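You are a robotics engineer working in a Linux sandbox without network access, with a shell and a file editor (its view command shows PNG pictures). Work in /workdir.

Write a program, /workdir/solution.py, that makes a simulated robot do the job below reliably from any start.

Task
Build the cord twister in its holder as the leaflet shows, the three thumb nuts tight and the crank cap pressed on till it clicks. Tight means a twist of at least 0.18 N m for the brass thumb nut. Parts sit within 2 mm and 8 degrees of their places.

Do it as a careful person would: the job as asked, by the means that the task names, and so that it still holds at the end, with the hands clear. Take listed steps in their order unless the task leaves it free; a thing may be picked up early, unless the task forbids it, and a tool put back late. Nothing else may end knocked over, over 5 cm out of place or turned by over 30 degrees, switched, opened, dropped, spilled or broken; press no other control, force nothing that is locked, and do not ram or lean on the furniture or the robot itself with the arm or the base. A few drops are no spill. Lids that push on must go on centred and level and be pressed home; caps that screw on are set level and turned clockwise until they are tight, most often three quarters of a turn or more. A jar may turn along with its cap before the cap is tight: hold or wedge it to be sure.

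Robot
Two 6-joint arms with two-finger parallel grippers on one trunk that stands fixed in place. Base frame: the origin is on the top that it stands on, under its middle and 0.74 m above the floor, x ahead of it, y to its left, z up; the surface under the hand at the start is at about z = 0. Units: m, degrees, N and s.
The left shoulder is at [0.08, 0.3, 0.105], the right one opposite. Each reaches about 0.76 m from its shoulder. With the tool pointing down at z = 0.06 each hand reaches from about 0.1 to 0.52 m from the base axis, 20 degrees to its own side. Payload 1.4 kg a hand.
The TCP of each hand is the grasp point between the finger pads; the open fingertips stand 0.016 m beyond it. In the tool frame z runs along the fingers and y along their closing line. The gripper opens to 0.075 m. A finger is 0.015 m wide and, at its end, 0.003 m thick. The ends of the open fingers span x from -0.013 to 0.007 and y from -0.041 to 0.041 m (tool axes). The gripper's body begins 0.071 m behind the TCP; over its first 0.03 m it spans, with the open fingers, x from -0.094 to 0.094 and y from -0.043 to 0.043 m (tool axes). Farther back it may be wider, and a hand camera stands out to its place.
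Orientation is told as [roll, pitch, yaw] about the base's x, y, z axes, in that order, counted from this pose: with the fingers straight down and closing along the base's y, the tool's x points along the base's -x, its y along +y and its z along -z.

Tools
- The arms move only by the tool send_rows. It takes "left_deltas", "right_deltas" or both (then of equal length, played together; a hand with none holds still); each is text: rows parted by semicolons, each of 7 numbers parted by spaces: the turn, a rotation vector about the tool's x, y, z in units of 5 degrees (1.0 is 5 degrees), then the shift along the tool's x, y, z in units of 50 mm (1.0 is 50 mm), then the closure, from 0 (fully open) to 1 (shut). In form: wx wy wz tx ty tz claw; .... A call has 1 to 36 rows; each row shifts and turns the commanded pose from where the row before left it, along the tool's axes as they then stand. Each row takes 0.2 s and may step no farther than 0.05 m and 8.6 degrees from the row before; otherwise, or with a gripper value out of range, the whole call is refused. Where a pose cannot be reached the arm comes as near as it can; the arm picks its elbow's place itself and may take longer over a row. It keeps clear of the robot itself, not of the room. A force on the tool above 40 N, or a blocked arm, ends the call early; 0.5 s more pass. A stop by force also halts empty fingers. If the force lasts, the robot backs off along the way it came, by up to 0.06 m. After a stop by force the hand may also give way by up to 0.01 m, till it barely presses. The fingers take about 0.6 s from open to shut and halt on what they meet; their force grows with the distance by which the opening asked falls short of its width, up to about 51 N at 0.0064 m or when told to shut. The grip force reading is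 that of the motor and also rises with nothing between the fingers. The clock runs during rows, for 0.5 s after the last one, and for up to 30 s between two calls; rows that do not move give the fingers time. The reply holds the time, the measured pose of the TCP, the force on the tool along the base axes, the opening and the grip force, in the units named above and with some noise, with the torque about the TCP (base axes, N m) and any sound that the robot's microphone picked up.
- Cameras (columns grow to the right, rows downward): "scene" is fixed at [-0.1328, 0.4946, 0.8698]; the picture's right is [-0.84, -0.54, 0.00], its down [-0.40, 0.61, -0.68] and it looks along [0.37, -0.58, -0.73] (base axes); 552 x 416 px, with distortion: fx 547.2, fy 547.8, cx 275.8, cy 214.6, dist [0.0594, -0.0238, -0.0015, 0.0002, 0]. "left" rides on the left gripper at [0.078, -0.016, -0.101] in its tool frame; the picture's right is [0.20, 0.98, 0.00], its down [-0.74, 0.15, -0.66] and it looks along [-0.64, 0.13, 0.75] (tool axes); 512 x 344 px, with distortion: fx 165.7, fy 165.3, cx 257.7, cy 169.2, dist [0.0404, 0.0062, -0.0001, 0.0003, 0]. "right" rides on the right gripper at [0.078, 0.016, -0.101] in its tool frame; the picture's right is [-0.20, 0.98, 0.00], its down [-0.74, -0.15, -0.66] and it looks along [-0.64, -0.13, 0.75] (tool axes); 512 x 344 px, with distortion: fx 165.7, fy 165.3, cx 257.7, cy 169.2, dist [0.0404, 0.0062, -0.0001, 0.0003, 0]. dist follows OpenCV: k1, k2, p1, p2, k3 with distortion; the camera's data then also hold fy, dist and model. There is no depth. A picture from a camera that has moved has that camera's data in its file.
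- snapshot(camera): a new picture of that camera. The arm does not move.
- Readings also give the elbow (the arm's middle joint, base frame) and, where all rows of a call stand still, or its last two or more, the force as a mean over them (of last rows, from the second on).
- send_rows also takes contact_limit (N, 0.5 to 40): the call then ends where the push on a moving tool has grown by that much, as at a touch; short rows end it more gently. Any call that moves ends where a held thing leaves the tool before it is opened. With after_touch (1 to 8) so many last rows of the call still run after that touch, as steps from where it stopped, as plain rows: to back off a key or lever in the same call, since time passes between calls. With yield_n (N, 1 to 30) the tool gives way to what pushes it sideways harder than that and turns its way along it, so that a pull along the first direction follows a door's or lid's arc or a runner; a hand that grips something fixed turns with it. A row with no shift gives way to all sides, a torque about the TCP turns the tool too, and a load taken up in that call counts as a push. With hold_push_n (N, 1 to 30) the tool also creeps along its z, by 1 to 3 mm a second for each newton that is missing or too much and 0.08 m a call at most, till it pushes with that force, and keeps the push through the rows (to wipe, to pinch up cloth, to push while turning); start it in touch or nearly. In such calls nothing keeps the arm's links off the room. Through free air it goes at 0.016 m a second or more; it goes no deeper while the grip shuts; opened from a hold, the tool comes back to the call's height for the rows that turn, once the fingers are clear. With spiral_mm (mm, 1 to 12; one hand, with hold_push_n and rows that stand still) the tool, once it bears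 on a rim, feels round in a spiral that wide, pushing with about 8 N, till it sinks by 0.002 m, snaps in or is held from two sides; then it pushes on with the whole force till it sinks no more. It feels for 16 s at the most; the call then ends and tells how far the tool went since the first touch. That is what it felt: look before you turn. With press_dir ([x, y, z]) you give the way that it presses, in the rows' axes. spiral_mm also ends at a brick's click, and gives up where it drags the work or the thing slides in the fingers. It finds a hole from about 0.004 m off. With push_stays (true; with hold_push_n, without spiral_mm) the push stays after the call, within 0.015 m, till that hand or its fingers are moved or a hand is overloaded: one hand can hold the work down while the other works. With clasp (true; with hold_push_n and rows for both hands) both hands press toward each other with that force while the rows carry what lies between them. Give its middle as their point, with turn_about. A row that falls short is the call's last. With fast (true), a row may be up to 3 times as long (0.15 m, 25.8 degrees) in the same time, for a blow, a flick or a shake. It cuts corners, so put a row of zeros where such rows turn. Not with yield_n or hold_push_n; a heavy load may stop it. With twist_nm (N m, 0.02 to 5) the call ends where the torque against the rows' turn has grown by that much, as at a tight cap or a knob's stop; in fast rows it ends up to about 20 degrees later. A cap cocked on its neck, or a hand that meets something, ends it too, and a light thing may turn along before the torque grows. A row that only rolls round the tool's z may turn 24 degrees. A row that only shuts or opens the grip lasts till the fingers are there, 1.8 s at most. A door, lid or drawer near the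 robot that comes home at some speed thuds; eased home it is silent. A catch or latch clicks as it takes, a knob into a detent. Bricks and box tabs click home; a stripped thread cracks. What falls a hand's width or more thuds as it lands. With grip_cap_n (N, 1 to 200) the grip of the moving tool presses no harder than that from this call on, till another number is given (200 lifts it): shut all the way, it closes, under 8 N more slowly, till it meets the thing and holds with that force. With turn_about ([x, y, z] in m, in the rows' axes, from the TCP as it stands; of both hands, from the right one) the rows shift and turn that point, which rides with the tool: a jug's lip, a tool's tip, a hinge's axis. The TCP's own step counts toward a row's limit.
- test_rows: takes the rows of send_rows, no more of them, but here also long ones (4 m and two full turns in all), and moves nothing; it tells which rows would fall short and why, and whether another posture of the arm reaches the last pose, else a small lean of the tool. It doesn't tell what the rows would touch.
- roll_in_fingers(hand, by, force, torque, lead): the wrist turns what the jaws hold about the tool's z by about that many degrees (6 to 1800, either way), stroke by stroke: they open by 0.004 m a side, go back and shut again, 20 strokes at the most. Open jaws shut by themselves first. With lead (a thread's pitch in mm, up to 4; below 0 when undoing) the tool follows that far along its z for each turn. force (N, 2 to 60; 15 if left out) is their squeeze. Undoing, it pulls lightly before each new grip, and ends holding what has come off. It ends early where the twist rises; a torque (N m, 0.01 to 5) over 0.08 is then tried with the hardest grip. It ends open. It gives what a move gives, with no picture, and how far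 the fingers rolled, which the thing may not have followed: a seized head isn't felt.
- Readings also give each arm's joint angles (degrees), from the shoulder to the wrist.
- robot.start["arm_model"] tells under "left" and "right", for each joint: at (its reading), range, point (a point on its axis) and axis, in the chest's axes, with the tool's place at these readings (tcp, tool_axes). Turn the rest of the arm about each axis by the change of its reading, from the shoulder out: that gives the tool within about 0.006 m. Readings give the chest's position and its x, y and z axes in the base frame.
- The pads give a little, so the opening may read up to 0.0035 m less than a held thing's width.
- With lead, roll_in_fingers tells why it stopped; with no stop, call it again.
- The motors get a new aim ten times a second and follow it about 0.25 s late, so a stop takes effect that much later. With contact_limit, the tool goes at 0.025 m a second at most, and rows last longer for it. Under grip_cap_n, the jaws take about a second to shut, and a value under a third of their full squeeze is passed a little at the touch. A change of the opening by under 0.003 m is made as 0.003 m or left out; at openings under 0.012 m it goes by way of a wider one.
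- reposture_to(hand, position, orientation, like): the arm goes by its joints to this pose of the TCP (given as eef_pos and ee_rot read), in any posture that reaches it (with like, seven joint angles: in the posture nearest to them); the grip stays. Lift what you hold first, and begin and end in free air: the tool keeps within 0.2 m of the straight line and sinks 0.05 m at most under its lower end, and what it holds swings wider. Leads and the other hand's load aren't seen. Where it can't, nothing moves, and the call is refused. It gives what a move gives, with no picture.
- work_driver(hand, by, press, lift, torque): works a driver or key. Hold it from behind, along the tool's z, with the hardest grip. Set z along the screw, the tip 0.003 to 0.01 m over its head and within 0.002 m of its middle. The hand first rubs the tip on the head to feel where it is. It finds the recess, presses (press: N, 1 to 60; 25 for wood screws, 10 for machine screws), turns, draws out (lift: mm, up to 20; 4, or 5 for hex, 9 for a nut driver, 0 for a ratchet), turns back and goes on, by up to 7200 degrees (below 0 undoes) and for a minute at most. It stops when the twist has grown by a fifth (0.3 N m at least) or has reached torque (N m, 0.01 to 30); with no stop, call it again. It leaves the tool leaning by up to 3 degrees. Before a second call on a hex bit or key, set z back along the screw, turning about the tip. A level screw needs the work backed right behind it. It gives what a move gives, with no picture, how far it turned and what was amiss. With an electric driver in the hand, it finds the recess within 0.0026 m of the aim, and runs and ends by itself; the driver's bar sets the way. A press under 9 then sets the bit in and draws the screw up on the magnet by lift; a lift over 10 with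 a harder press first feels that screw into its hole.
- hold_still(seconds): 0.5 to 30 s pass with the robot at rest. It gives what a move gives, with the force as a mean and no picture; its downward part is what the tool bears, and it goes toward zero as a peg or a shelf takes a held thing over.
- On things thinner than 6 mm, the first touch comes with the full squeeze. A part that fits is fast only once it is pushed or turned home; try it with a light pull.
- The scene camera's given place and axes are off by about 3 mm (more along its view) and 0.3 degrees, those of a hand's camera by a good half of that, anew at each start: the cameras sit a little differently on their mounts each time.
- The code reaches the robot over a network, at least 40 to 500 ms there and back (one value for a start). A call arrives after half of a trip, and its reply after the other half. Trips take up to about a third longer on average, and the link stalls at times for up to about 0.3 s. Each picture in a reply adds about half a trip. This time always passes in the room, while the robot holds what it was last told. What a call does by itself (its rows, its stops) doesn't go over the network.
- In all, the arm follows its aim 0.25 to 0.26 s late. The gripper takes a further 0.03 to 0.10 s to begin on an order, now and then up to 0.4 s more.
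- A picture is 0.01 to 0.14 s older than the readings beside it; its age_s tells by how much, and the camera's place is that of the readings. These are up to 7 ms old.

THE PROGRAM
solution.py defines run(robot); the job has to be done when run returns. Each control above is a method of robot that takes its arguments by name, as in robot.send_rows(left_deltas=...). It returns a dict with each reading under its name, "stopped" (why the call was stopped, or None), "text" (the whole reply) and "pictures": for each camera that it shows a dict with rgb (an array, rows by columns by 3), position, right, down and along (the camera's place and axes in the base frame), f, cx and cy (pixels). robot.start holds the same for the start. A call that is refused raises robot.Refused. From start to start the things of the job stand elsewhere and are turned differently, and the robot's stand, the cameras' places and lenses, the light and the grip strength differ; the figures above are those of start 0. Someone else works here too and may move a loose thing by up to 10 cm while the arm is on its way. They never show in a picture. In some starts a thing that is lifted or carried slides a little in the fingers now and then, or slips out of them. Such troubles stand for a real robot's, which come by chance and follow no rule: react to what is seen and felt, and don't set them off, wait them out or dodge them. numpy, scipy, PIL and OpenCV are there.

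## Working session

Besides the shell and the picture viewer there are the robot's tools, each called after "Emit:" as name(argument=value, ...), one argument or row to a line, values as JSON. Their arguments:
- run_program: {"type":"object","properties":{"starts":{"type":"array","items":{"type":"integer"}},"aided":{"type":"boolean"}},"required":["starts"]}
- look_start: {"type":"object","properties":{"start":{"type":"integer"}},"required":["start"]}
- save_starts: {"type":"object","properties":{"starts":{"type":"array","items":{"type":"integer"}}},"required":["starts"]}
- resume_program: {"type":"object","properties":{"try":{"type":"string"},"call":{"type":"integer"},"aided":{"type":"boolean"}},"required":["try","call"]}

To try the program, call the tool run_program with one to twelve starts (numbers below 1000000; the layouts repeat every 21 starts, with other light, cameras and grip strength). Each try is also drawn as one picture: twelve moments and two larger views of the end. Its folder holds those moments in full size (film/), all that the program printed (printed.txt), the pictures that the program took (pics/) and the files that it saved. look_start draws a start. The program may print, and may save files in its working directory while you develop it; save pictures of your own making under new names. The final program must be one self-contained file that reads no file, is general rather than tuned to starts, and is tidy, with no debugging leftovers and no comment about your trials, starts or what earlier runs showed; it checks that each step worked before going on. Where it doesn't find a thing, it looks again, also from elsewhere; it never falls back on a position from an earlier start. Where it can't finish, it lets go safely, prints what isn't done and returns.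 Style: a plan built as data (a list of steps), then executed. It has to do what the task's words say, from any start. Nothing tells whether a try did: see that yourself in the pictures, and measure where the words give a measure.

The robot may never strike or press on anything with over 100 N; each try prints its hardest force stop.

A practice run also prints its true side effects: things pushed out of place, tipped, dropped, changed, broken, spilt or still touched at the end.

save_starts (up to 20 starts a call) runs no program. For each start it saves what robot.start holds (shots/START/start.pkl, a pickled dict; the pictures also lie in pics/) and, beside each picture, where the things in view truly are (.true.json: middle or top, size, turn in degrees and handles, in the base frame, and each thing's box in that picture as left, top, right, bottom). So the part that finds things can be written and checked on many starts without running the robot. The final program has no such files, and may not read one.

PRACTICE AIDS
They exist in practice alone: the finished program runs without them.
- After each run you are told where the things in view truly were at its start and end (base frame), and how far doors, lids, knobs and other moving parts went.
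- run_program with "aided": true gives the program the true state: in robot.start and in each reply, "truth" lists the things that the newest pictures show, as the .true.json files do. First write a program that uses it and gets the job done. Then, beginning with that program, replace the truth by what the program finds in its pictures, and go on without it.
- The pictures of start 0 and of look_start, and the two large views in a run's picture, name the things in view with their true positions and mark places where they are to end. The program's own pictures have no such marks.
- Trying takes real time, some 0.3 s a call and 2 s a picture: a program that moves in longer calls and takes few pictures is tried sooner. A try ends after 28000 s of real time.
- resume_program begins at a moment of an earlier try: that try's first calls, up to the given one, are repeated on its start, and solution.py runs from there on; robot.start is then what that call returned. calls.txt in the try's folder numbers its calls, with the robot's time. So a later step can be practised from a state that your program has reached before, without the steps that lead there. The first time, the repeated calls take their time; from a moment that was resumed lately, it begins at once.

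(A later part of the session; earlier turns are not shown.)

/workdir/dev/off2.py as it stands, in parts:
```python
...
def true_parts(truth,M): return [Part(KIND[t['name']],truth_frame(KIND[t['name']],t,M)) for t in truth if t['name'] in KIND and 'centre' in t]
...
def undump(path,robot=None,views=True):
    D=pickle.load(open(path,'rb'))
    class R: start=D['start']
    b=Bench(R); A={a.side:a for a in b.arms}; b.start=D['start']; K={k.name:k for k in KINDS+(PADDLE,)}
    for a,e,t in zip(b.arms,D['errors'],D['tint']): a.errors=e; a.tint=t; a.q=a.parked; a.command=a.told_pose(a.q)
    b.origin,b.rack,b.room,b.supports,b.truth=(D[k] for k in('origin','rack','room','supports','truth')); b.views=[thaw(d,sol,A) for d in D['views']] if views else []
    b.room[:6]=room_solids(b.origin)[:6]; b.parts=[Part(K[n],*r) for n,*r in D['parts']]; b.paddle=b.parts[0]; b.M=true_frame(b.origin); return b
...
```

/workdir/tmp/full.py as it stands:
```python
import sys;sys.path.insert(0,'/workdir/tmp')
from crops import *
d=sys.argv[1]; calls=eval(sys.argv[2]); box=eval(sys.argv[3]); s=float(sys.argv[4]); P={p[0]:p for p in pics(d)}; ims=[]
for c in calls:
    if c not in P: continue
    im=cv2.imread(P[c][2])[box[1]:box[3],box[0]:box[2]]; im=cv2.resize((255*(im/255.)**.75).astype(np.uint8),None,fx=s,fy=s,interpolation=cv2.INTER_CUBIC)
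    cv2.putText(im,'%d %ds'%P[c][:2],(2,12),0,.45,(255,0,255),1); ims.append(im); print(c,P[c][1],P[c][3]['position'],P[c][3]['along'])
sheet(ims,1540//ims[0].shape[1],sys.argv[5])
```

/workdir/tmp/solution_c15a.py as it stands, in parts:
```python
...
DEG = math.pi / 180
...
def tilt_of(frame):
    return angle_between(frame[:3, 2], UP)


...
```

View /workdir/runs/052_start183/film.png

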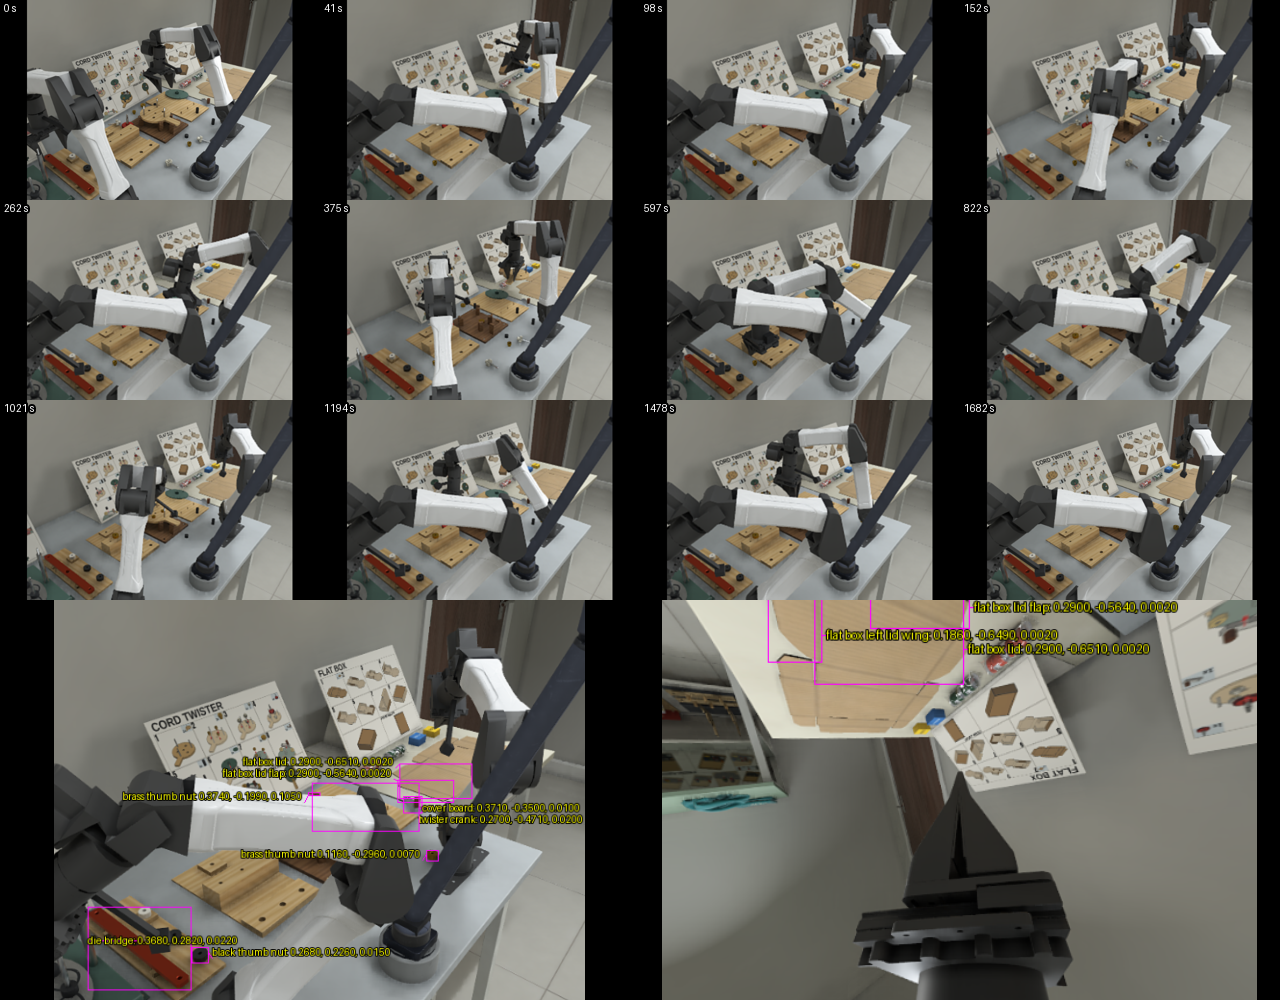

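View /workdir/runs/052_start179/film.png

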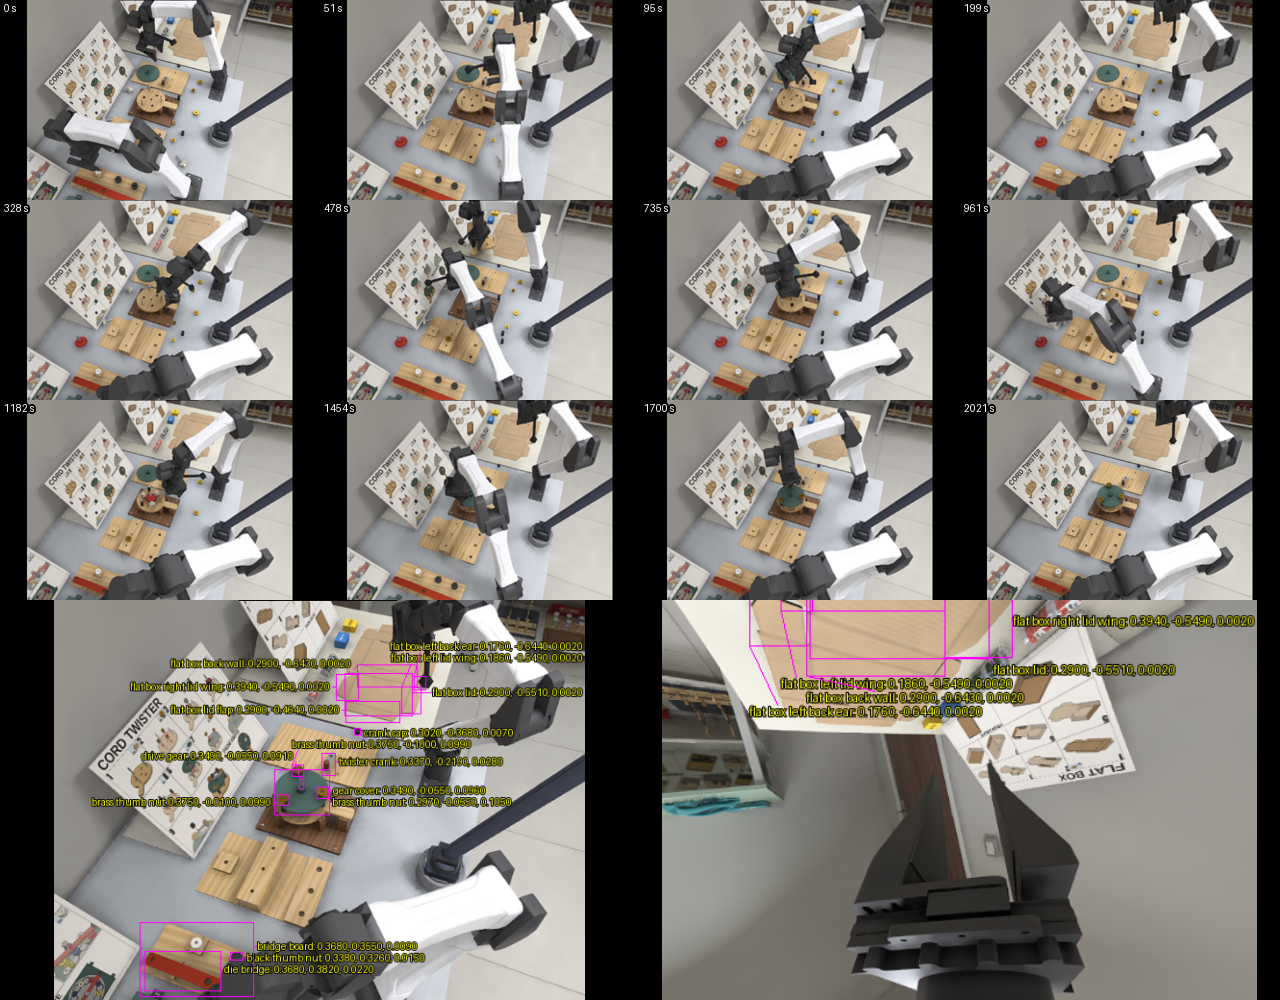

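```bash
cd /workdir; python3 - <<'EOF'
import sys;sys.path.insert(0,'/workdir/dev')
from full import *
for n in (36,):
    b=undump('/workdir/tmp/bench_%s.pkl'%n,views=False)
    for p in true_parts(b.truth,b.M): print(p.kind.name,np.round(p.heart*1000),round(tilt_of(p.frame)/DEG))
    for a in b.arms: print(a.side,a.foot)
EOF
cat tmp/crops.py; ls runs/052_start183/pics | wc -l; ls runs/052_start183/pics | head -8; cat src/k_plan.py
```

```text
brass bush [ 142. -122.    9.] 0
pinion spindle [138.  21.  14.] 90
spacer [ 441. -259.   14.] 0
brass bush [ 485. -155.    9.] 0
pinion spindle [469. -36.  18.] 90
spacer [ 146. -321.   14.] 0
brass bush [289. 144.   9.] 0
pinion spindle [ 123. -170.   15.] 73
spacer [ 248. -348.   22.] 0
drive gear [414. -43.  22.] 0
gear cover [ 440. -443.   12.] 6
crank [ 251. -457.   26.] 0
brass thumb nut [ 498. -233.    8.] 0
brass thumb nut [ 119. -365.    8.] 0
crank cap [ 183. -163.    7.] 0
brass thumb nut [ 322. -166.   18.] 0
right [ 0.1 -0.3  0. ]
left [0.1 0.3 0. ]
import glob,json,os,re,sys,cv2
import numpy as np
def pics(d):
    fs=sorted(glob.glob(d+'/pics/*.json'),key=lambda f:int(os.path.basename(f).split('_')[0]))
    calls=[l.split() for l in open(d+'/calls.txt')]
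    snaps=[c for c in calls if c[-1]=='snapshot']
    return [(int(c[0]),float(c[1]),f[:-5]+'.png',json.load(open(f))) for f,c in list(zip(fs[::-1],snaps[::-1]))[::-1]]
def crop(p,pt,size,out):
    n,t,f,j=p; v=np.array(pt)-j['position']; z=v@j['along']
    if z<.03: return None
    x,y=v@j['right']/z,v@j['down']/z; k=1+.04*(x*x+y*y); u,w=j['cx']+j['f']*x*k,j['cy']+j['f']*y*k
    if not(0<u<512 and 0<w<344): return None
    im=cv2.imread(f); s=out/(size*j['f']/z)
    im=cv2.warpAffine(im,np.array([[s,0,out/2-s*u],[0,s,out/2-s*w]]),(out,out),flags=cv2.INTER_CUBIC)
    im=(255*(im/255.)**.8).astype(np.uint8)
    cv2.putText(im,'%d %ds'%(n,t),(2,12),0,.42,(255,0,255),1); return im
def sheet(ims,c,path):
    ims=ims+[0*ims[0]]*(-len(ims)%c); cv2.imwrite(path,np.vstack([np.hstack(ims[k:k+c]) for k in range(0,len(ims),c)]))
if __name__=='__main__':
    d=sys.argv[1]; pt=eval(sys.argv[2]); size=float(sys.argv[3]); t0,t1=eval(sys.argv[4]); near=float(sys.argv[5]); out=int(sys.argv[6]); most=int(sys.argv[7])
    P=[p for p in pics(d) if t0<=p[1]<=t1 and np.linalg.norm(np.array(pt)-p[3]['position'])<near]
    ims=[i for i in (crop(p,pt,size,out) for p in P) if i is not None]; print(len(ims))
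    if len(ims)>most: ims=[ims[int(k)] for k in np.linspace(0,len(ims)-1,most)]
    sheet(ims,1500//out,sys.argv[8])
510
000_left.json
000_left.png
000_right.json
000_right.png
000_scene.json
000_scene.png
005_right.json
005_right.png


# ---------------------------------------------------------------- choosing a grasp

APPROACH = 35 * MM
LET_GO = 6 * MM
SPARE_OPENINGS = np.array([14, 8, 5]) * MM
RELAY_RISE = 15 * MM
NUT_OPENING = 36 * MM


@dataclass
class Move:
    """How one arm takes a part and where it brings it. The ways are offsets from the tool's poses."""

    arm: Arm
    part: Part
    grip: Grip
    hand: np.ndarray
    cost: float
    start: np.ndarray
    opening: float
    way_in: np.ndarray
    way_up: np.ndarray
    goal: np.ndarray
    way_out: np.ndarray


def spins(count):
    return pose(axis_turn(2, np.arange(count) * 2 * math.pi / count))


@functools.lru_cache(maxsize=None)
def pinches(kind):
    """Ways to pinch a kind of part: the tool in its frame, the grips, and costs. Round parts are pinched along their y."""
    found = []
    for grip in kind.grips:
        leans = np.arange(-180, 180, 7.5) if kind.round else np.arange(-90, 91, 15) if grip.dislike > 3 else np.arange(-45, 46, 7.5)
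        heights = np.linspace(*grip.z, 3 + int(np.ptp(grip.z) / 16))
        lean, height, depth = (column.ravel() for column in np.meshgrid(np.radians(leans), heights, (5, 9, 12, 14)))
        rotations = axis_turn(1, lean) @ TOOL_DOWN
        hands = pose(rotations, (height[:, None] * UP - rotations[..., 2] * depth[:, None]) * MM)
        x, _, z = np.moveaxis(place(inverse(hands), np.linspace(*grip.z, 40)[:, None] * UP * MM), -1, 0) / MM
        contact = ((z < 15) & (z > -8) & (x < 5.5) & (x > -5 - (16 - z) / 3)).mean(1) * np.ptp(grip.z)
        costs = grip.dislike + 0.3 * ramp(contact, 14, 7) + 3 * ramp(contact, 6, 3) ** 2
        if grip.lean is not None:
            costs += np.abs(lean / DEG - grip.lean) / 8
        for spin in spins(1 if kind.round else 2 if grip.flat else 18):
            spun = shifted(spin @ hands, grip.x * MM * EX)
            good = (contact > 3) & (hand_cloud(round(grip.width + 3), 1).clearance(spun, kind.solids(WORLD)) > 0.9 * MM)
            found.append((spun[good], np.full(good.sum(), grip), costs[good]))
    return joined(found)


def like_frames(kind, frame, count=24):
    """All frames in which a part would look as it does in this one."""
    if not kind.round:
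        return frame[None]
    axis = frame[:3, 2]
    level = unit(np.cross(UP, axis) + 1e-6 * unit(np.cross(axis, frame[:3, 0])))
    frames = pose(np.stack([np.cross(level, axis), level, axis], 1), frame[:3, 3]) @ spins(count)
    return np.concatenate([frames, frames @ pose(TOOL_DOWN, kind.height * UP)]) if kind.either_way_up else frames


def tightness(room):
    """The cost of passing something closely."""
    return np.where(room > 0.6 * MM, 4 * ramp(room, 3.5 * MM, 0.6 * MM) ** 2 + 0.5 * ramp(room, 8 * MM, 0), np.inf)


def awkwardness(arm, tools):
    """The cost of tool poses for an arm: leaning, stretching, nearing the joints' limits, and a flat line of sight."""
    q = arm.joints(tools)
    slack = arm.slack(q)
    cost = (1.5 * ramp(slack, 9 * DEG, 2 * DEG) ** 2 + ramp(q[..., 2], 65 * DEG, 25 * DEG) + 0.2 * ramp(np.abs(q[..., 4]), 0, 60 * DEG)
            + 0.6 * (1 + tools[..., 2, 2]) + 2 * ramp(tools[..., 2, :3] @ arm.told_mount[:3, 3], 85 * MM, 10 * MM))
    return np.where(slack > 2 * DEG, cost, np.inf)


def clearest_way(arm, tool, ways, solids, opening, load=None):
    """Of straight ways from a tool pose, the one of least cost, and that cost."""
    shares = np.array([0.15, 0.3, 0.5, 0.75, 1])[:, None]
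    q = arm.joints(shifted(tool, np.array(ways)[:, None] * shares))
    room = arm.clearance(np.nan_to_num(q), solids, opening).reshape(len(ways), -1)
    costs = tightness(room.min(1)) + 2 * ramp(room[:, -1], 12 * MM, 0) + np.where(arm.slack(q).min(1) > DEG, 0, np.inf)
    if load:
        room = load.clearance(shifted(tool, np.array([0 * UP, *ways])[:, None] * shares), solids).reshape(-1, len(shares))
        costs += 3 * ramp(room[1:].min(1), min(room[0, 0], 0), min(room[0, 0], 0) - 3 * MM) + ramp(room[1:, -1], 8 * MM, 0)
    return ways[costs.argmin()], costs.min()


class Holds:
    """The costs for an arm of each pinch at each of some frames: to take a part there or, given a rise, to bring it there.

    The costs start as lower bounds. Only the promising ones are checked, first for room, then for ways in and out.
    """

    def __init__(self, arm, kind, frames, solids, rise=None, sweep=0, choices=None):
        self.arm, self.kind, self.frames, self.solids, self.rise = arm, kind, frames, solids, rise
        self.hands, self.grips, costs = choices or pinches(kind)
        tilts = frames[:, 2] @ self.hands
        corners = np.concatenate([corners.reshape(-1, 3) for corners, _ in hand_pieces(0.02, arm.sign)])
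        self.over_table = tightness((tilts[..., :3] @ corners.T).min(-1) + tilts[..., 3])
        pinch, frame = np.nonzero((tilts[..., 2] < -0.3) & (self.over_table < np.inf))
        tools = frames[frame] @ self.hands[pinch]
        own = awkwardness(arm, tools)
        own = own / 2 + costs[pinch] if rise is None else np.maximum(own, awkwardness(arm, shifted(tools, rise * UP)))
        if sweep:
            turns = pose(axis_turn(2, np.outer((1, -1), np.linspace(0, sweep, 5))))[:, :, None]
            own = np.maximum(own, awkwardness(arm, shifted(frames[frame] @ turns @ self.hands[pinch], rise * UP / 2)).max(1).min(0))
        self.costs = np.full(tilts.shape[:2], np.inf)
        self.costs[pinch, frame] = own + self.over_table[pinch, frame]
        self.openings, self.ways = np.zeros(self.costs.shape), {}

    def shun(self, failures):
        """Makes tool poses near those of failed grasps dearer."""
        for failed in failures:
            near = inverse(failed) @ self.frames @ self.hands[:, None]
            self.costs += 2.5 * (norm(near[..., :3, 3]) < 25 * MM) * (np.trace(near[..., :3, :3], axis1=-2, axis2=-1) > 2.8)

    def check_room(self, pinch, frame):
        q = self.arm.joints(self.frames[frame] @ self.hands[pinch])
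        openings = self.grips[pinch[0]].width * MM + (SPARE_OPENINGS if self.rise is None else np.array([LET_GO]))
        costs = np.array([tightness(self.arm.clearance(q, self.solids, opening)) + extra for opening, extra in zip(openings, (0, 0.6, 2))])
        self.costs[pinch, frame] += costs.min(0) - self.over_table[pinch, frame]
        self.openings[pinch, frame] = openings[costs.argmin(0)]

    def check_ways(self, pinch, frame):
        arm, tool, width = self.arm, self.frames[frame] @ self.hands[pinch], self.grips[pinch].width * MM
        backs = [APPROACH * unit(share * UP - (1 - share) * tool[:3, 2]) for share in (0, 0.5, 1)]
        with_part = np.concatenate([self.solids, self.kind.solids(self.frames[frame])])
        empty, first = clearest_way(arm, tool, backs + [0.6 * way for way in backs], with_part, self.openings[pinch, frame])
        if self.rise is None:
            load, lifts = Cloud(place(inverse(self.hands[pinch]), self.kind.points)), [0.7 * way for way in backs[::-1]]
            sunk = self.kind.points[signed_distance(self.solids, place(self.frames[frame], self.kind.points)).min(1) < -2.5 * MM]
            if len(sunk) and self.frames[frame][2, 2] > 0.9:
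                lifts = [(sunk[:, 2].max() + 20 * MM) * UP]
            laden, second = clearest_way(arm, tool, lifts, self.solids, width, load)
        else:
            laden, second = clearest_way(arm, tool, [self.rise * UP], self.solids, width)
            second = max(second, tightness(arm.clearance(arm.joints(tool), self.solids, width)[0]))
        self.ways[pinch, frame] = empty, laden
        self.costs[pinch, frame] += (first + second) / 2 - 0.5

    def best(self, other):
        """The best pinch and frame together with the holds at the move's other end; None if that took more checking."""
        total = self.costs + other.costs.min(1, keepdims=True)
        best = np.unravel_index(total.argmin(), total.shape)
        if best in self.ways or total[best] == np.inf:
            return best
        if self.openings[best]:
            self.check_ways(*best)
        else:
            total[(self.openings > 0) | (self.grips != self.grips[best[0]])[:, None]] = np.inf
            self.check_room(*np.unravel_index(np.argsort(total, None, "stable")[:min(64, np.isfinite(total).sum())], total.shape))
        return None


def least_cost(take, bring):
    return (take.costs.min(1) + bring.costs.min(1)).min()


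def best_move(part, takes, brings, limit=np.inf):
    """The cheapest move, given each arm's holds at both ends; None if there is none under the limit."""
    for _ in range(300):
        take, bring = min(zip(takes, brings), key=lambda ends: least_cost(*ends))
        if least_cost(take, bring) >= limit:
            return None
        first = take.best(bring)
        last = first and bring.best(take)
        if last and first[0] == last[0]:
            return Move(take.arm, part, take.grips[first[0]], take.hands[first[0]], least_cost(take, bring), take.frames[first[1]],
                        take.openings[first], *take.ways[first], bring.frames[last[1]], bring.ways[last][0])
    return None


class Planner:
    """Finds moves for one part among the things on the bench."""

    def __init__(self, bench, part, solids=None, arms=None):
        self.bench, self.part, self.kind, self.arms = bench, part, part.kind, arms or bench.free_arms
        self.solids = bench.solids(part) if solids is None else solids
        self.takes = self.holds(like_frames(part.kind, part.frame))
        for holds in self.takes:
            holds.shun(bench.failed_grasps)

    def holds(self, frames, rise=None, sweep=0):
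        return [Holds(arm, self.kind, frames, self.solids, rise, sweep) for arm in self.arms]

    def pick_up(self):
        return best_move(self.part, self.takes, self.takes)

    def grasp_cost(self):
        move = self.pick_up()
        return move.cost / 2 if move else 20

    def pushes(self, arm, way, length, count=2000):
        """The best way to push the part with the flat of the closed fingers: its cost, the tool's four poses, and the part's shift."""
        part, random, draw = self.part, self.bench.random, self.bench.random.uniform
        offsets, with_part = place(part.frame, self.kind.points) - part.heart, np.r_[self.solids, part.solids]
        askew, lengths = random.choice((6, 6, 90), count) * draw(-DEG, DEG, count), np.minimum(length, draw(20, 90, (count, 1)) * MM)
        rotations = tool_rotation(math.atan2(way[1], way[0]) + random.choice((90, -90), count) * DEG + askew, draw(-0.9, 0.9, count), draw(-0.8, 0.8, count))
        tips = pose(rotations, part.heart + max(offsets[:, 2].min() + 6 * MM, -4 * MM) * UP - 16 * MM * rotations[..., 2])
        start = shifted(tips, ((offsets @ way).min() - draw(4, 14, (count, 1)) * MM) * way)
        end = shifted(tips, (lengths - (self.kind.lead.span + 3) * MM) * way)
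        tools = np.stack([shifted(start, APPROACH * UP), start, end, shifted(end, APPROACH * UP - 3 * MM * way)], 1)
        costs = awkwardness(arm, tools).max(1) + 8 * ramp(np.abs(askew), 5 * DEG, 40 * DEG) - 60 * lengths[:, 0]
        some = np.flatnonzero(costs < np.inf)
        costs[some] += tightness(arm.clearance(arm.joints(start[some]), with_part, 0)) / 2
        some = np.argsort(costs)[:min(40, np.isfinite(costs).sum())]
        q = arm.joints(tools[some])
        paths = (np.linspace(q[:, 0], q[:, 1], 3), with_part), (np.concatenate([np.linspace(q[:, 1], q[:, 2], 4), q[None, :, 3]]), self.solids)
        costs = costs[some] + sum(tightness(arm.clearance(path, things, 0).reshape(path.shape[:2]).min(0)) for path, things in paths) / 2
        return min(zip(costs, tools[some], lengths[some] * way), key=lambda push: push[0], default=(np.inf, None, None))

    def shove(self):
        """A push that gives the part more room: the arm, the tool's four poses, and the part's shift."""
        part, cloud, best = self.part, Cloud(self.kind.points), (np.inf, None)
        for way in heading(self.bench.random.uniform(0, 1) + np.arange(24) * 15 * DEG):
            room = cloud.clearance(shifted(part.frame, (np.arange(0, 51, 5)[:, None] * way + 3 * UP) * MM), self.solids)
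            length = 5 * MM * (np.cumprod(room > min(room[0], MM) - 1.5 * MM).sum() - 1)
            for arm in self.arms if length > 12 * MM else []:
                cost, tools, shift = self.pushes(arm, way, length)
                if cost < best[0] + 1:
                    moved = Part(self.kind, shifted(part.frame, shift))
                    open_air = signed_distance(np.r_[self.solids, arm.barred], moved.heart + 40 * MM * UP).min()
                    cost += Planner(self.bench, moved, self.solids).grasp_cost() + 3 * ramp(open_air, 40 * MM, 0)
                    best = min(best, (cost, (arm, tools, shift)), key=lambda choice: choice[0])
        return best[1]

    def towards(self, seat, at_once=True):
        """The next move that takes the part towards a seat, and whether it ends there.

        Where no single grasp serves well, the part is first put down elsewhere, turned so that the next grasp does.
        """
        part, takes = self.part, self.takes
        seats = self.holds(seat.frames(self.bench.origin), seat.rise * MM, seat.sweep * DEG)
        best = best_move(part, takes, seats) if at_once else None
        direct, limit = True, best.cost - 2.5 if best else np.inf
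        if limit < 1.5:
            return best, direct
        stops = [[self.holds(like_frames(self.kind, frame, 8 if abs(frame[2, 2]) > 0.9 else 2), rise) for rise in (RELAY_RISE, None)]
                 for frame in self.bench.resting_places(part)]

        def onward(stop):
            unturned = abs(stop[1][0].frames[0, 2, 2] - part.frame[2, 2]) < 0.15
            ease = min(np.sort(holds.costs.min(1))[:60].clip(0, 5).mean() for holds in stop[1])
            return min(min(map(least_cost, stop[1], seats)), 9 + 2 * ease + 8 * unturned * part.relays)

        for _ in range(min(25, len(stops))):
            bounds = [min(map(least_cost, takes, stop[0])) + onward(stop) for stop in stops]
            if min(bounds) >= limit - 0.3:
                break
            stop = stops.pop(np.argmin(bounds))
            move = best_move(part, takes, stop[0], limit - onward(stop))
            if move:
                best_move(part, stop[1], seats, limit - move.cost)
                if move.cost + onward(stop) < limit:
                    best, direct, limit = move, False, move.cost + onward(stop)
        return best, direct


def widest_stroke(arm, part, solids):
    """How an arm can best turn a nut on its stud: the move that begins a stroke, and the stroke's angle."""
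    best, frames = (None, 0), part.frame @ spins(72)
    for lean in (-13, -6, -20, 0):
        rotation = axis_turn(1, lean * DEG) @ TOOL_DOWN
        hand = pose(rotation, (13 * UP - 8 * rotation[:, 2]) * MM)
        q = arm.joints(shifted(frames @ hand, np.array([0, 20])[:, None, None] * MM * UP))
        free = (arm.slack(q).min(0) > 5 * DEG) & (arm.clearance(np.nan_to_num(q[0]), solids, NUT_OPENING) > MM)
        runs, count = ndimage.label(np.tile(free, 2))
        for run in (np.flatnonzero(runs == k + 1) for k in range(count)):
            angle = (len(run) - 1) // 6 * 30 * DEG
            if angle > best[1]:
                start = frames[run[len(run) // 2 + round(angle / DEG / 10)] % 72]
                best = Move(arm, part, NUT.grips[0], hand, 0, start, NUT_OPENING, 20 * MM * UP, None, start, 20 * MM * UP), angle
    return best
```

```bash
cd /workdir; awk '{print}' runs/052_start179/calls.txt | sed -n '730,1155p' | awk '{printf "%s:%s%s ", $1,$2,($4=="snapshot"?"S":"")}'; echo; ls runs/052_start179/pics | tail -24; cat runs/052_start179/pics/$(ls runs/052_start179/pics | grep json | tail -1)
```

```text
730:1377.4 731:1378.3 732:1379.3 733:1380.9 734:1384.4 735:1384.4S 736:1385.7 737:1385.7S 738:1386.9 739:1387.0S 740:1389.6 741:1389.6S 742:1391.4 743:1392.6 744:1392.7S 745:1393.8 746:1394.8 747:1396.4 748:1396.6S 749:1400.0 750:1400.1S 751:1404.1 752:1404.2S 753:1408.4 754:1408.5S 755:1412.9 756:1417.8 757:1418.8 758:1419.5 759:1420.5 760:1420.6S 761:1421.8 762:1423.2 763:1424.4 764:1425.4 765:1428.0 766:1430.2 767:1434.3 768:1436.5 769:1441.0 770:1443.4 771:1447.6 772:1449.8 773:1454.0 774:1456.2 775:1460.4 776:1462.6 777:1466.8 778:1469.0 779:1473.2 780:1475.4 781:1479.6 782:1481.9 783:1486.5 784:1488.7 785:1492.9 786:1495.1 787:1499.7 788:1502.0 789:1506.2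 790:1508.7 791:1512.8 792:1515.1 793:1519.3 794:1521.5 795:1525.1 796:1526.1 797:1527.1 798:1528.1 799:1529.1 800:1530.1 801:1531.1 802:1532.1 803:1533.0 804:1534.0 805:1536.6 806:1537.7 807:1538.6 808:1539.6 809:1540.6 810:1541.6 811:1542.6 812:1543.6 813:1544.6 814:1545.6 815:1546.6 816:1547.6 817:1548.6 818:1549.6 819:1550.6 820:1551.6 821:1552.6 822:1553.6 823:1554.6 824:1557.6 825:1558.7 826:1559.7 827:1560.7 828:1561.6 829:1562.6 830:1563.7 831:1564.7 832:1565.7 833:1566.7 834:1567.7 835:1568.7 836:1569.7 837:1572.3 838:1573.3 839:1574.2 840:1575.2 841:1576.2 842:1577.2 843:1578.3 844:1579.2 845:1580.3 846:1581.3 847:1582.3 848:1583.3 849:1584.3 850:1585.3 851:1586.3 852:1587.3 853:1588.3 854:1589.3 855:1590.3 856:1593.3 857:1594.3 858:1595.3 859:1596.3 860:1597.3 861:1598.3 862:1600.7 863:1601.7 864:1602.7 865:1603.7 866:1604.7 867:1605.7 868:1606.7 869:1607.7 870:1608.7 871:1609.6 872:1610.6 873:1611.6 874:1612.6 875:1613.6 876:1614.4 877:1615.4 878:1616.6 879:1616.7S 880:1620.9 881:1621.0S 882:1625.6 883:1625.7S 884:1629.9 885:1630.0S 886:1636.6 887:1642.5 888:1643.5 889:1643.6S 890:1644.9 891:1646.5 892:1647.7 893:1648.7 894:1651.3 895:1654.2 896:1658.4 897:1660.8 898:1665.2 899:1667.7 900:1672.3 901:1674.8 902:1679.3 903:1681.7 904:1686.1 905:1688.5 906:1692.9 907:1695.3 908:1699.7 909:1702.1 910:1706.5 911:1709.0 912:1713.4 913:1715.8 914:1720.2 915:1722.6 916:1727.0 917:1729.4 918:1733.8 919:1735.2 920:1738.2 921:1739.2 922:1740.3 923:1741.2 924:1742.2 925:1743.2 926:1744.2 927:1745.2 928:1746.2 929:1747.2 930:1748.2 931:1749.2 932:1750.2 933:1751.2 934:1752.2 935:1753.2 936:1754.2 937:1755.2 938:1756.1 939:1757.3 940:1760.3 941:1761.3 942:1762.3 943:1763.3 944:1764.3 945:1765.3 946:1766.3 947:1767.3 948:1768.3 949:1769.3 950:1770.3 951:1771.3 952:1772.8 953:1775.6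 954:1776.6 955:1777.6 956:1778.6 957:1779.6 958:1782.2 959:1783.2 960:1784.2 961:1785.2 962:1786.2 963:1787.7 964:1790.3 965:1791.3 966:1792.4 967:1793.5 968:1794.4 969:1795.5 970:1796.4 971:1797.4 972:1798.5 973:1801.1 974:1802.0 975:1803.0 976:1804.0 977:1805.0 978:1806.0 979:1807.0 980:1808.1 981:1809.1 982:1810.1 983:1811.1 984:1813.8 985:1814.8 986:1815.8 987:1816.8 988:1817.7 989:1818.7 990:1820.2 991:1823.0 992:1824.0 993:1825.0 994:1826.2 995:1827.2 996:1828.2 997:1830.8 998:1831.8 999:1832.8 1000:1833.8 1001:1834.7 1002:1835.7 1003:1836.7 1004:1837.7 1005:1838.7 1006:1839.7 1007:1840.7 1008:1841.7 1009:1842.7 1010:1843.7 1011:1846.3 1012:1847.3 1013:1848.3 1014:1849.3 1015:1850.3 1016:1851.3 1017:1852.3 1018:1853.3 1019:1854.3 1020:1855.3 1021:1856.3 1022:1857.3 1023:1858.3 1024:1861.1 1025:1862.1 1026:1863.1 1027:1864.1 1028:1865.1 1029:1866.1 1030:1867.1 1031:1868.1 1032:1869.2 1033:1870.2 1034:1872.8 1035:1873.7 1036:1874.7 1037:1875.7 1038:1876.7 1039:1877.7 1040:1878.7 1041:1879.7 1042:1880.7 1043:1881.7 1044:1882.7 1045:1883.6 1046:1884.6 1047:1885.6 1048:1888.4 1049:1889.4 1050:1890.4 1051:1891.4 1052:1892.4 1053:1893.4 1054:1894.4 1055:1895.4 1056:1896.4 1057:1899.0 1058:1900.0 1059:1901.0 1060:1902.1 1061:1903.1 1062:1904.1 1063:1905.1 1064:1906.1 1065:1907.1 1066:1908.1 1067:1909.1 1068:1910.2 1069:1911.2 1070:1913.8 1071:1914.8 1072:1915.8 1073:1916.8 1074:1917.8 1075:1918.8 1076:1919.8 1077:1921.4 1078:1924.0 1079:1925.0 1080:1926.0 1081:1927.0 1082:1928.0 1083:1929.0 1084:1930.0 1085:1931.0 1086:1932.0 1087:1934.6 1088:1935.6 1089:1936.6 1090:1937.6 1091:1938.6 1092:1939.6 1093:1940.6 1094:1943.0 1095:1944.0 1096:1945.0 1097:1946.0 1098:1947.0 1099:1948.0 1100:1949.0 1101:1950.0 1102:1951.5 1103:1954.1 1104:1955.1 1105:1956.1 1106:1957.1 1107:1958.1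 1108:1959.1 1109:1960.1 1110:1961.7 1111:1964.2 1112:1965.2 1113:1966.2 1114:1967.2 1115:1968.2 1116:1969.2 1117:1970.2 1118:1971.2 1119:1972.7 1120:1975.3 1121:1976.3 1122:1977.3 1123:1978.3 1124:1979.3 1125:1980.3 1126:1981.2 1127:1982.8 1128:1985.4 1129:1986.3 1130:1987.3 1131:1988.3 1132:1989.3 1133:1990.3 1134:1991.3 1135:1992.5 1136:1995.1 1137:1996.1 1138:1997.1 1139:1998.1 1140:1999.1 1141:2000.1 1142:2001.1 1143:2002.1 1144:2003.6 1145:2006.0 1146:2007.0 1147:2008.0 1148:2009.0 1149:2010.0 1150:2011.0 1151:2012.0 1152:2013.5 1153:2014.5 1154:2015.8 1155:2020.8 
797_right.json
797_right.png
800_right.json
800_right.png
804_right.json
804_right.png
806_right.json
806_right.png
808_right.json
808_right.png
810_right.json
810_right.png
816_left.json
816_left.png
938_left.json
938_left.png
940_left.json
940_left.png
942_left.json
942_left.png
944_left.json
944_left.png
948_right.json
948_right.png
{"position": [0.4232, -0.1844, 0.22], "right": [-0.899, -0.4375, 0.0152], "down": [-0.2531, 0.5479, 0.7974], "along": [-0.3573, 0.713, -0.6033], "f": 165.7, "cx": 257.7, "cy": 169.2, "fy": 165.3, "dist": [0.0404, 0.0062, -0.0001, 0.0003, 0], "model": "radial", "age_s": 0.033}
```

```bash
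cd /workdir; grep -n "tighten" -B1 -A6 dev/full.py dev/har.py | head -50; grep -l -i "tight" runs/*/printed.txt | tr '\n' ' '; grep -rhi "strip\|crack" runs/*/printed.txt | cut -c1-200 | sort | uniq -c | head
```

```text
dev/full.py-70-    sol.fit_edges=fe2
dev/full.py:71:    hook(Handling,'tighten',lambda s,o,x,t,st:log('  tighten',o,'turns%.1f'%s.part.turns,'%.0f'%(s.spin/DEG),[c[3].get(s.arm.side+'_ft_torque',[0]*3)[2] for c in r.calls[x:]]),lambda s,*a:len(r.calls))
dev/full.py-72-    def conf(s):
dev/full.py-73-        try:
dev/full.py-74-            if G.get('poke') and G['poke'].random()<.2 and s.part.turns==0: s.hand=inverse(s.goal)@shifted(s.arm.tool,s.offset); s.sight(); raise Trouble('poked')
dev/full.py-75-            f0(s)
dev/full.py-76-        finally: log('confirm ov%.2f'%G['overlap'][0],nearest_truth(s.kind,s.goal)); G['shots'].append(label(draw(G['view'],s.kind,s.goal,size=max(.05,2.4*s.kind.size),out=200),r.n))
dev/full.py-77-    f0=Handling.confirm; Handling.confirm=conf
runs/043_start56/printed.txt runs/048_start128/printed.txt runs/048_start130/printed.txt runs/048_start136/printed.txt runs/049_start126/printed.txt runs/051_start162/printed.txt runs/051_start167/printed.txt runs/052_start179/printed.txt runs/052_start183/printed.txt 
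```

```bash
cd /workdir; python3 tmp/crops.py runs/052_start183 "(0.117,-0.335,0.008)" 0.16 "(0,1700)" 0.6 150 50 tmp/a.png; cat src/m_bench.py
```

```text
70


# ---------------------------------------------------------------- the bench

SURVEY = {
    "right": ((-14, -24, 116, 80, 8, 46), (-26, 10, 88, 78, -10, 100), (-66, -24, 116, 72, 8, 98),
              (22, -2, 106, 48, -6, 110), (46, 30, 64, 78, -14, 112), (56, -26, 116, 72, 2, -56),
              (46, 34, 52, 80, 8, -12), (-24, -8, 118, 82, 34, -74), (-58, 38, 58, 70, 40, -80),
              (-40, 24, 74, 78, 20, -90), (-8, 16, 76, 80, -4, -112), (-22, 14, 80, 82, -4, -50),
              (-4, -18, 112, 78, -8, -40)),
    "left": ((-70, 46, 34, 82, 6, -82), (-64, -32, 120, 70, 2, 62), (-34, 10, 84, 82, 10, 114),
             (-28, 40, 56, 76, -42, 108), (-56, -20, 112, 74, -2, 24), (-30, 8, 88, 74, -4, -18),
             (-40, -8, 106, 74, 10, -58), (-28, 14, 84, 70, 16, -104), (-34, 4, 102, 40, 10, -108),
             (-52, 38, 58, 76, 32, -114), (-80, 24, 68, 82, 0, -94))}


SURE, LIKELY, FAINT = 0.64, 0.47, 0.3
TOPPLING = 112  # degrees of tilt at which an upended bush or pinion is let go so that it settles on its side


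class Bench:
    """The two arms and all that is known of what stands on the table."""

    def __init__(self, robot):
        self.arms = [Arm(robot, side) for side in ("right", "left")]
        self.random = np.random.default_rng(0)
        self.origin, self.paddle, self.rack = WORLD, None, None
        self.room, self.supports, self.parts, self.views = [], [TABLE], [], []
        self.failed_grasps, self.last_seen = [], []

    def other(self, arm):
        return self.arms[arm is self.arms[0]]

    @property
    def free_arms(self):
        return [arm for arm in self.arms if not arm.held]

    def loose(self, kind=None):
        return [part for part in self.parts if not part.seated and part.kind in ((kind,) if kind else KINDS)]

    def missing(self):
        """The kinds of which too few parts have been recognised well."""
        return [kind for kind in KINDS if sum(part.kind is kind and part.score >= LIKELY for part in self.parts) < kind.count]

    def solids(self, without=None):
        """All that stands on the table, with the arms that hold something; without a given part and the arm that holds it."""
        things = [part.solids for part in self.parts if part is not without]
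        things += [arm.solids() for arm in self.arms if arm.held and arm.held is not without]
        return np.array(sum(things, self.room + self.supports))

    def obstacles(self, arm):
        """What an arm must keep clear of; while parts are missing, also the space that they might take."""
        unknown = [block(WORLD, (0, 900), (-900, 900), (0, 45))] if self.missing() else []
        if DRIVE in self.missing() or PINION in self.missing():
            unknown.append(block(self.origin, (-200, 200), (80, 480), (0, 90)))
        return np.array([*self.solids(arm.held), *unknown])

    def park(self, arm):
        if not arm.held and arm.effort(arm.parked) > 0.15:
            arm.travel(arm.parked, np.r_[self.obstacles(arm), self.other(arm).solids()])

    def go(self, arm, q, load=None, rest=1):
        """Moves an arm to joint positions, with the other one out of its way."""
        self.park(self.other(arm))
        arm.travel(q, np.r_[self.obstacles(arm), self.other(arm).solids()], load, rest)

    def look(self, arm):
        view = arm.look()
        view.arm_solids = np.array(self.other(arm).solids())
        return view

    def look_at(self, target, distance, elevations, unlike=(), along=None, arms=None, part=None):
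        """Takes a picture of a point, or of a part there: from a side other than those of the given views, or along an axis."""
        choices, hiding = [], self.solids(part)[signed_distance(self.solids(part), target) > 3 * MM]
        for arm in arms or self.free_arms:
            q, eyes = arm.viewpoints(target, (distance, distance + 0.09), elevations)
            sights = unit(eyes - target)
            cost = 0.25 * arm.effort(q) + 8 * norm(eyes - target) + 0.6 * (arm.effort(arm.parked) < 0.1)
            cost += sum(3 * ramp(angle_between(sights, view.eye - target), 70 * DEG, 0) ** 2 for view in unlike)
            cost += 0 if along is None else 5 * (1 - np.abs(sights @ along))
            solids = self.obstacles(arm)
            for some in np.array_split(np.argsort(cost), 1 + len(cost) // 32):
                clear = [k for k in some[arm.clearance(q[some], solids) > 14 * MM] if in_sight(hiding, eyes[k], target[None], 6 * MM)[0]]
                if clear:
                    choices.append((cost[clear[0]], arm, q[clear[0]]))
                    break
        if not choices:
            return []
        _, arm, q = min(choices, key=lambda choice: choice[0])
        self.go(arm, q, rest=2)
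        return [self.look(arm)]

    def look_around(self, target, distance, *elevations):
        """Takes pictures of a point from different sides, one for each range of elevations."""
        views = []
        for some in elevations:
            views += self.look_at(target, distance, some, views)
        return views

    def survey(self):
        """Looks over the table with both hands, finds the paddle and the boards, and learns where the arms truly are."""
        for arm in self.arms:
            arm.follow([arm.q - (0, 14 * DEG, 0, 0, 0, 0), arm.parked])
        for arm in self.arms:
            for q in np.radians(SURVEY[arm.side]):
                arm.follow([q], rest=2)
                self.views.append(self.look(arm))
            arm.follow([arm.parked])
        self.find_origin()
        for arm in self.arms:
            close = []
            for elevations in ((55, 85), (35, 55), (25, 40), (45, 70), (25, 45)):
                close += self.look_at(place(self.origin, DECK * MM * UP), 0.11, elevations, close, arms=[arm])
            self.views += close
        self.anchor(Survey(self.arms, self.views), (2, 1.5, 1, 0.7, 0.6, 0.5, 0.4))
        self.find_boards()

    def find_origin(self):
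        survey = Survey(self.arms, self.views)
        survey.adjust((8, 6, 4, 3, 2, 1.5, 1, 0.7))
        self.origin, match = find_paddle(self.views)
        if match < 0.5:
            raise Unfinished("the paddle was not found in its holder")
        survey.carry(pose(position=-self.origin[2, 3] * UP))
        self.origin[2, 3] = 0
        for tolerances in ((3, 2, 2), (1.5, 1), (1, 0.7)):
            self.anchor(survey, tolerances)
        self.lay_out()

    def lay_out(self):
        self.room = room_solids(self.origin, find_leaflet(self.views, self.origin))
        self.supports = [TABLE] + holder_solids(self.origin)

    def anchor(self, survey, tolerances):
        """Ties the views to the paddle's edges, then turns the whole solution so that the arms' feet are where they belong."""
        solids = PADDLE.solids(self.origin)
        survey.adjust(tolerances, lambda view, tolerance: paddle_equations(view, self.origin, solids, tolerance))
        right, left = (arm.foot + arm.errors[6:9] for arm in self.arms)
        motion = pose(position=BASE_X * EX) @ inverse(flat_pose(*(right + left)[:2] / 2, math.atan2(right[0] - left[0], left[1] - right[1])))
        survey.carry(motion)
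        self.origin = motion @ self.origin
        self.paddle = Part(PADDLE, self.origin, seated=True)
        self.parts = [self.paddle]

    def find_boards(self):
        """Learns each camera's colour cast from the grey table, and finds the loose boards beside the holder."""
        ground = level_grid((0.12, 0.2), (-0.35, 0.2), 6 * MM).reshape(-1, 3)
        for arm in self.arms:
            shown = [(view, view.project(ground[view.local(ground)[:, 2] > 0])) for view in self.views if view.arm is arm]
            colours = np.concatenate([sample(view.rgb, pixels[view.shows(pixels)]) for view, pixels in shown])
            arm.tint = np.median(colours / colours[:, 1:2].clip(1), 0)
        self.lay_out()
        for kind in (TRAY, RACK):
            views = nearest_views(self.views, place(self.origin, kind.heart + 0.06 * UP), self.solids(), 12)
            self.rack = fit_edges(kind, self.origin, views, self.solids(), (8, 8, 6, 4, 3, 2, 1.5, 1), spread((20, 20, 0.05), (0.05, 0.05, 8)))[0]
            self.supports += kind.solids(self.rack)

    def admit(self, part):
        """Takes a found part into stock, unless it is known already or there are enough better ones of its kind."""
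        alike = [other for other in self.parts if other.kind.lead.colour == part.kind.lead.colour]
        if part.score > FAINT and all(signed_distance(other.solids, part.heart).min() > MM for other in alike):
            self.parts.append(part)
            if sum(other.kind is part.kind for other in self.parts) > part.kind.count:
                self.parts.remove(min(self.loose(part.kind), key=lambda other: other.score))

    def search(self, views):
        """Finds missing parts in some views, and looks closely at the doubtful finds."""
        def wanted():
            return {kind.lead.colour for kind in self.missing()}

        bearers = self.supports + [solid for part in self.parts if part.seated for solid in part.solids]
        leads = colour_leads(views, lying_places(self.origin, self.solids(), bearers), sorted(wanted()), self.solids()) if wanted() else []
        for vote, colour, point in leads:
            if colour in wanted() and vote > 0.2 and all(signed_distance(part.solids, point).min() > 4 * MM for part in self.parts):
                self.admit(identify(colour, point, views, self.solids()))
        for part in sorted(self.loose(), key=lambda part: part.heart[1]):
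            if part.score < LIKELY and part in self.parts and not part.inspected:
                self.inspect(part, views)

    def inspect(self, part, views=()):
        """Looks at a part from close by and recognises it anew. Gives what was found, if anything."""
        close, found = [], part
        for heights in (((55, 88), (30, 55)), ((25, 45), (40, 70))):
            for elevations in heights:
                along = found.frame[:3, 2] if found.kind is CAP and elevations is heights[0] else None
                elevations = elevations if along is None else (25, 88)
                close += self.look_at(part.heart, 0.09 + 1.2 * part.kind.size, elevations, close, along, part=part)
            found = identify(part.kind.lead.colour, part.heart, [*close, *views], self.solids(part))
            if found.score > SURE or found.score < FAINT / 2:
                break
        self.parts.remove(part)
        found.inspected = True
        if found.score > (FAINT + LIKELY) / 2:
            self.admit(found)
        if part.kind in self.missing() and part.score >= LIKELY:
            self.last_seen.append(part.heart)
        return found if found in self.parts else None

    def seek_near(self):
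        """Looks for parts around the places from which they have gone."""
        for place_seen in self.last_seen[:]:
            self.last_seen.pop(0)
            if self.missing():
                self.search(self.look_around(place_seen * (1, 1, 0) + 0.09 * UP, 0.15, (65, 88), (45, 88), (45, 88), (35, 70)))

    def seek(self, kinds):
        """Looks for missing parts all over the table, first where it has been seen least."""
        spots = list(place(self.origin, level_grid((-0.22, 0.24), (-0.3, 0.31), 0.15, 20 * MM)).reshape(-1, 3))
        while spots and set(kinds) & set(self.missing()):
            seen = [sum(norm(view.eye - spot) ** -2 for view in nearest_views(self.views, spot, self.solids(), 4)) for spot in spots]
            self.search(self.look_around(spots.pop(np.argmin(seen)), 0.17, *[(35, 85)] * 3))

    def resting_places(self, part, more_tilts=(), count=260):
        """Frames in which a part could be put down: on free table or, if small, on the rack's high step."""
        kind, random, solids = part.kind, self.random, self.solids(part)
        upended = [180] + [TOPPLING] * 2 * (kind in (BUSH, PINION)) if part.frame[2, 2] < -0.7 else []
        tilts = [tilt for tilt in kind.rests if tilt < 180] + upended + [90] * (90 in kind.rests) + list(more_tilts)
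        turns = axis_turn(2, random.uniform(0, 2 * math.pi, count)) @ axis_turn(1, np.radians(random.choice(tilts, count)))
        spots = place(self.origin, random.uniform((-0.22, -0.28, 0), (-0.13, 0.32, 0), (count, 3)))
        if kind.size < 0.02:
            spots[::3] = place(self.rack, random.choice(RACK_SPOTS, len(spots[::3])) * MM)
        frames = pose(turns, spots - turns @ kind.middle)
        frames[:, 2, 3] += spots[:, 2] - place(frames, kind.points)[..., 2].min(1)
        around = signed_distance(solids, place(frames, kind.middle))
        around[signed_distance(solids, spots - MM * UP) < 0] = np.inf
        return frames[around.min(1) > kind.size + 12 * MM]
```

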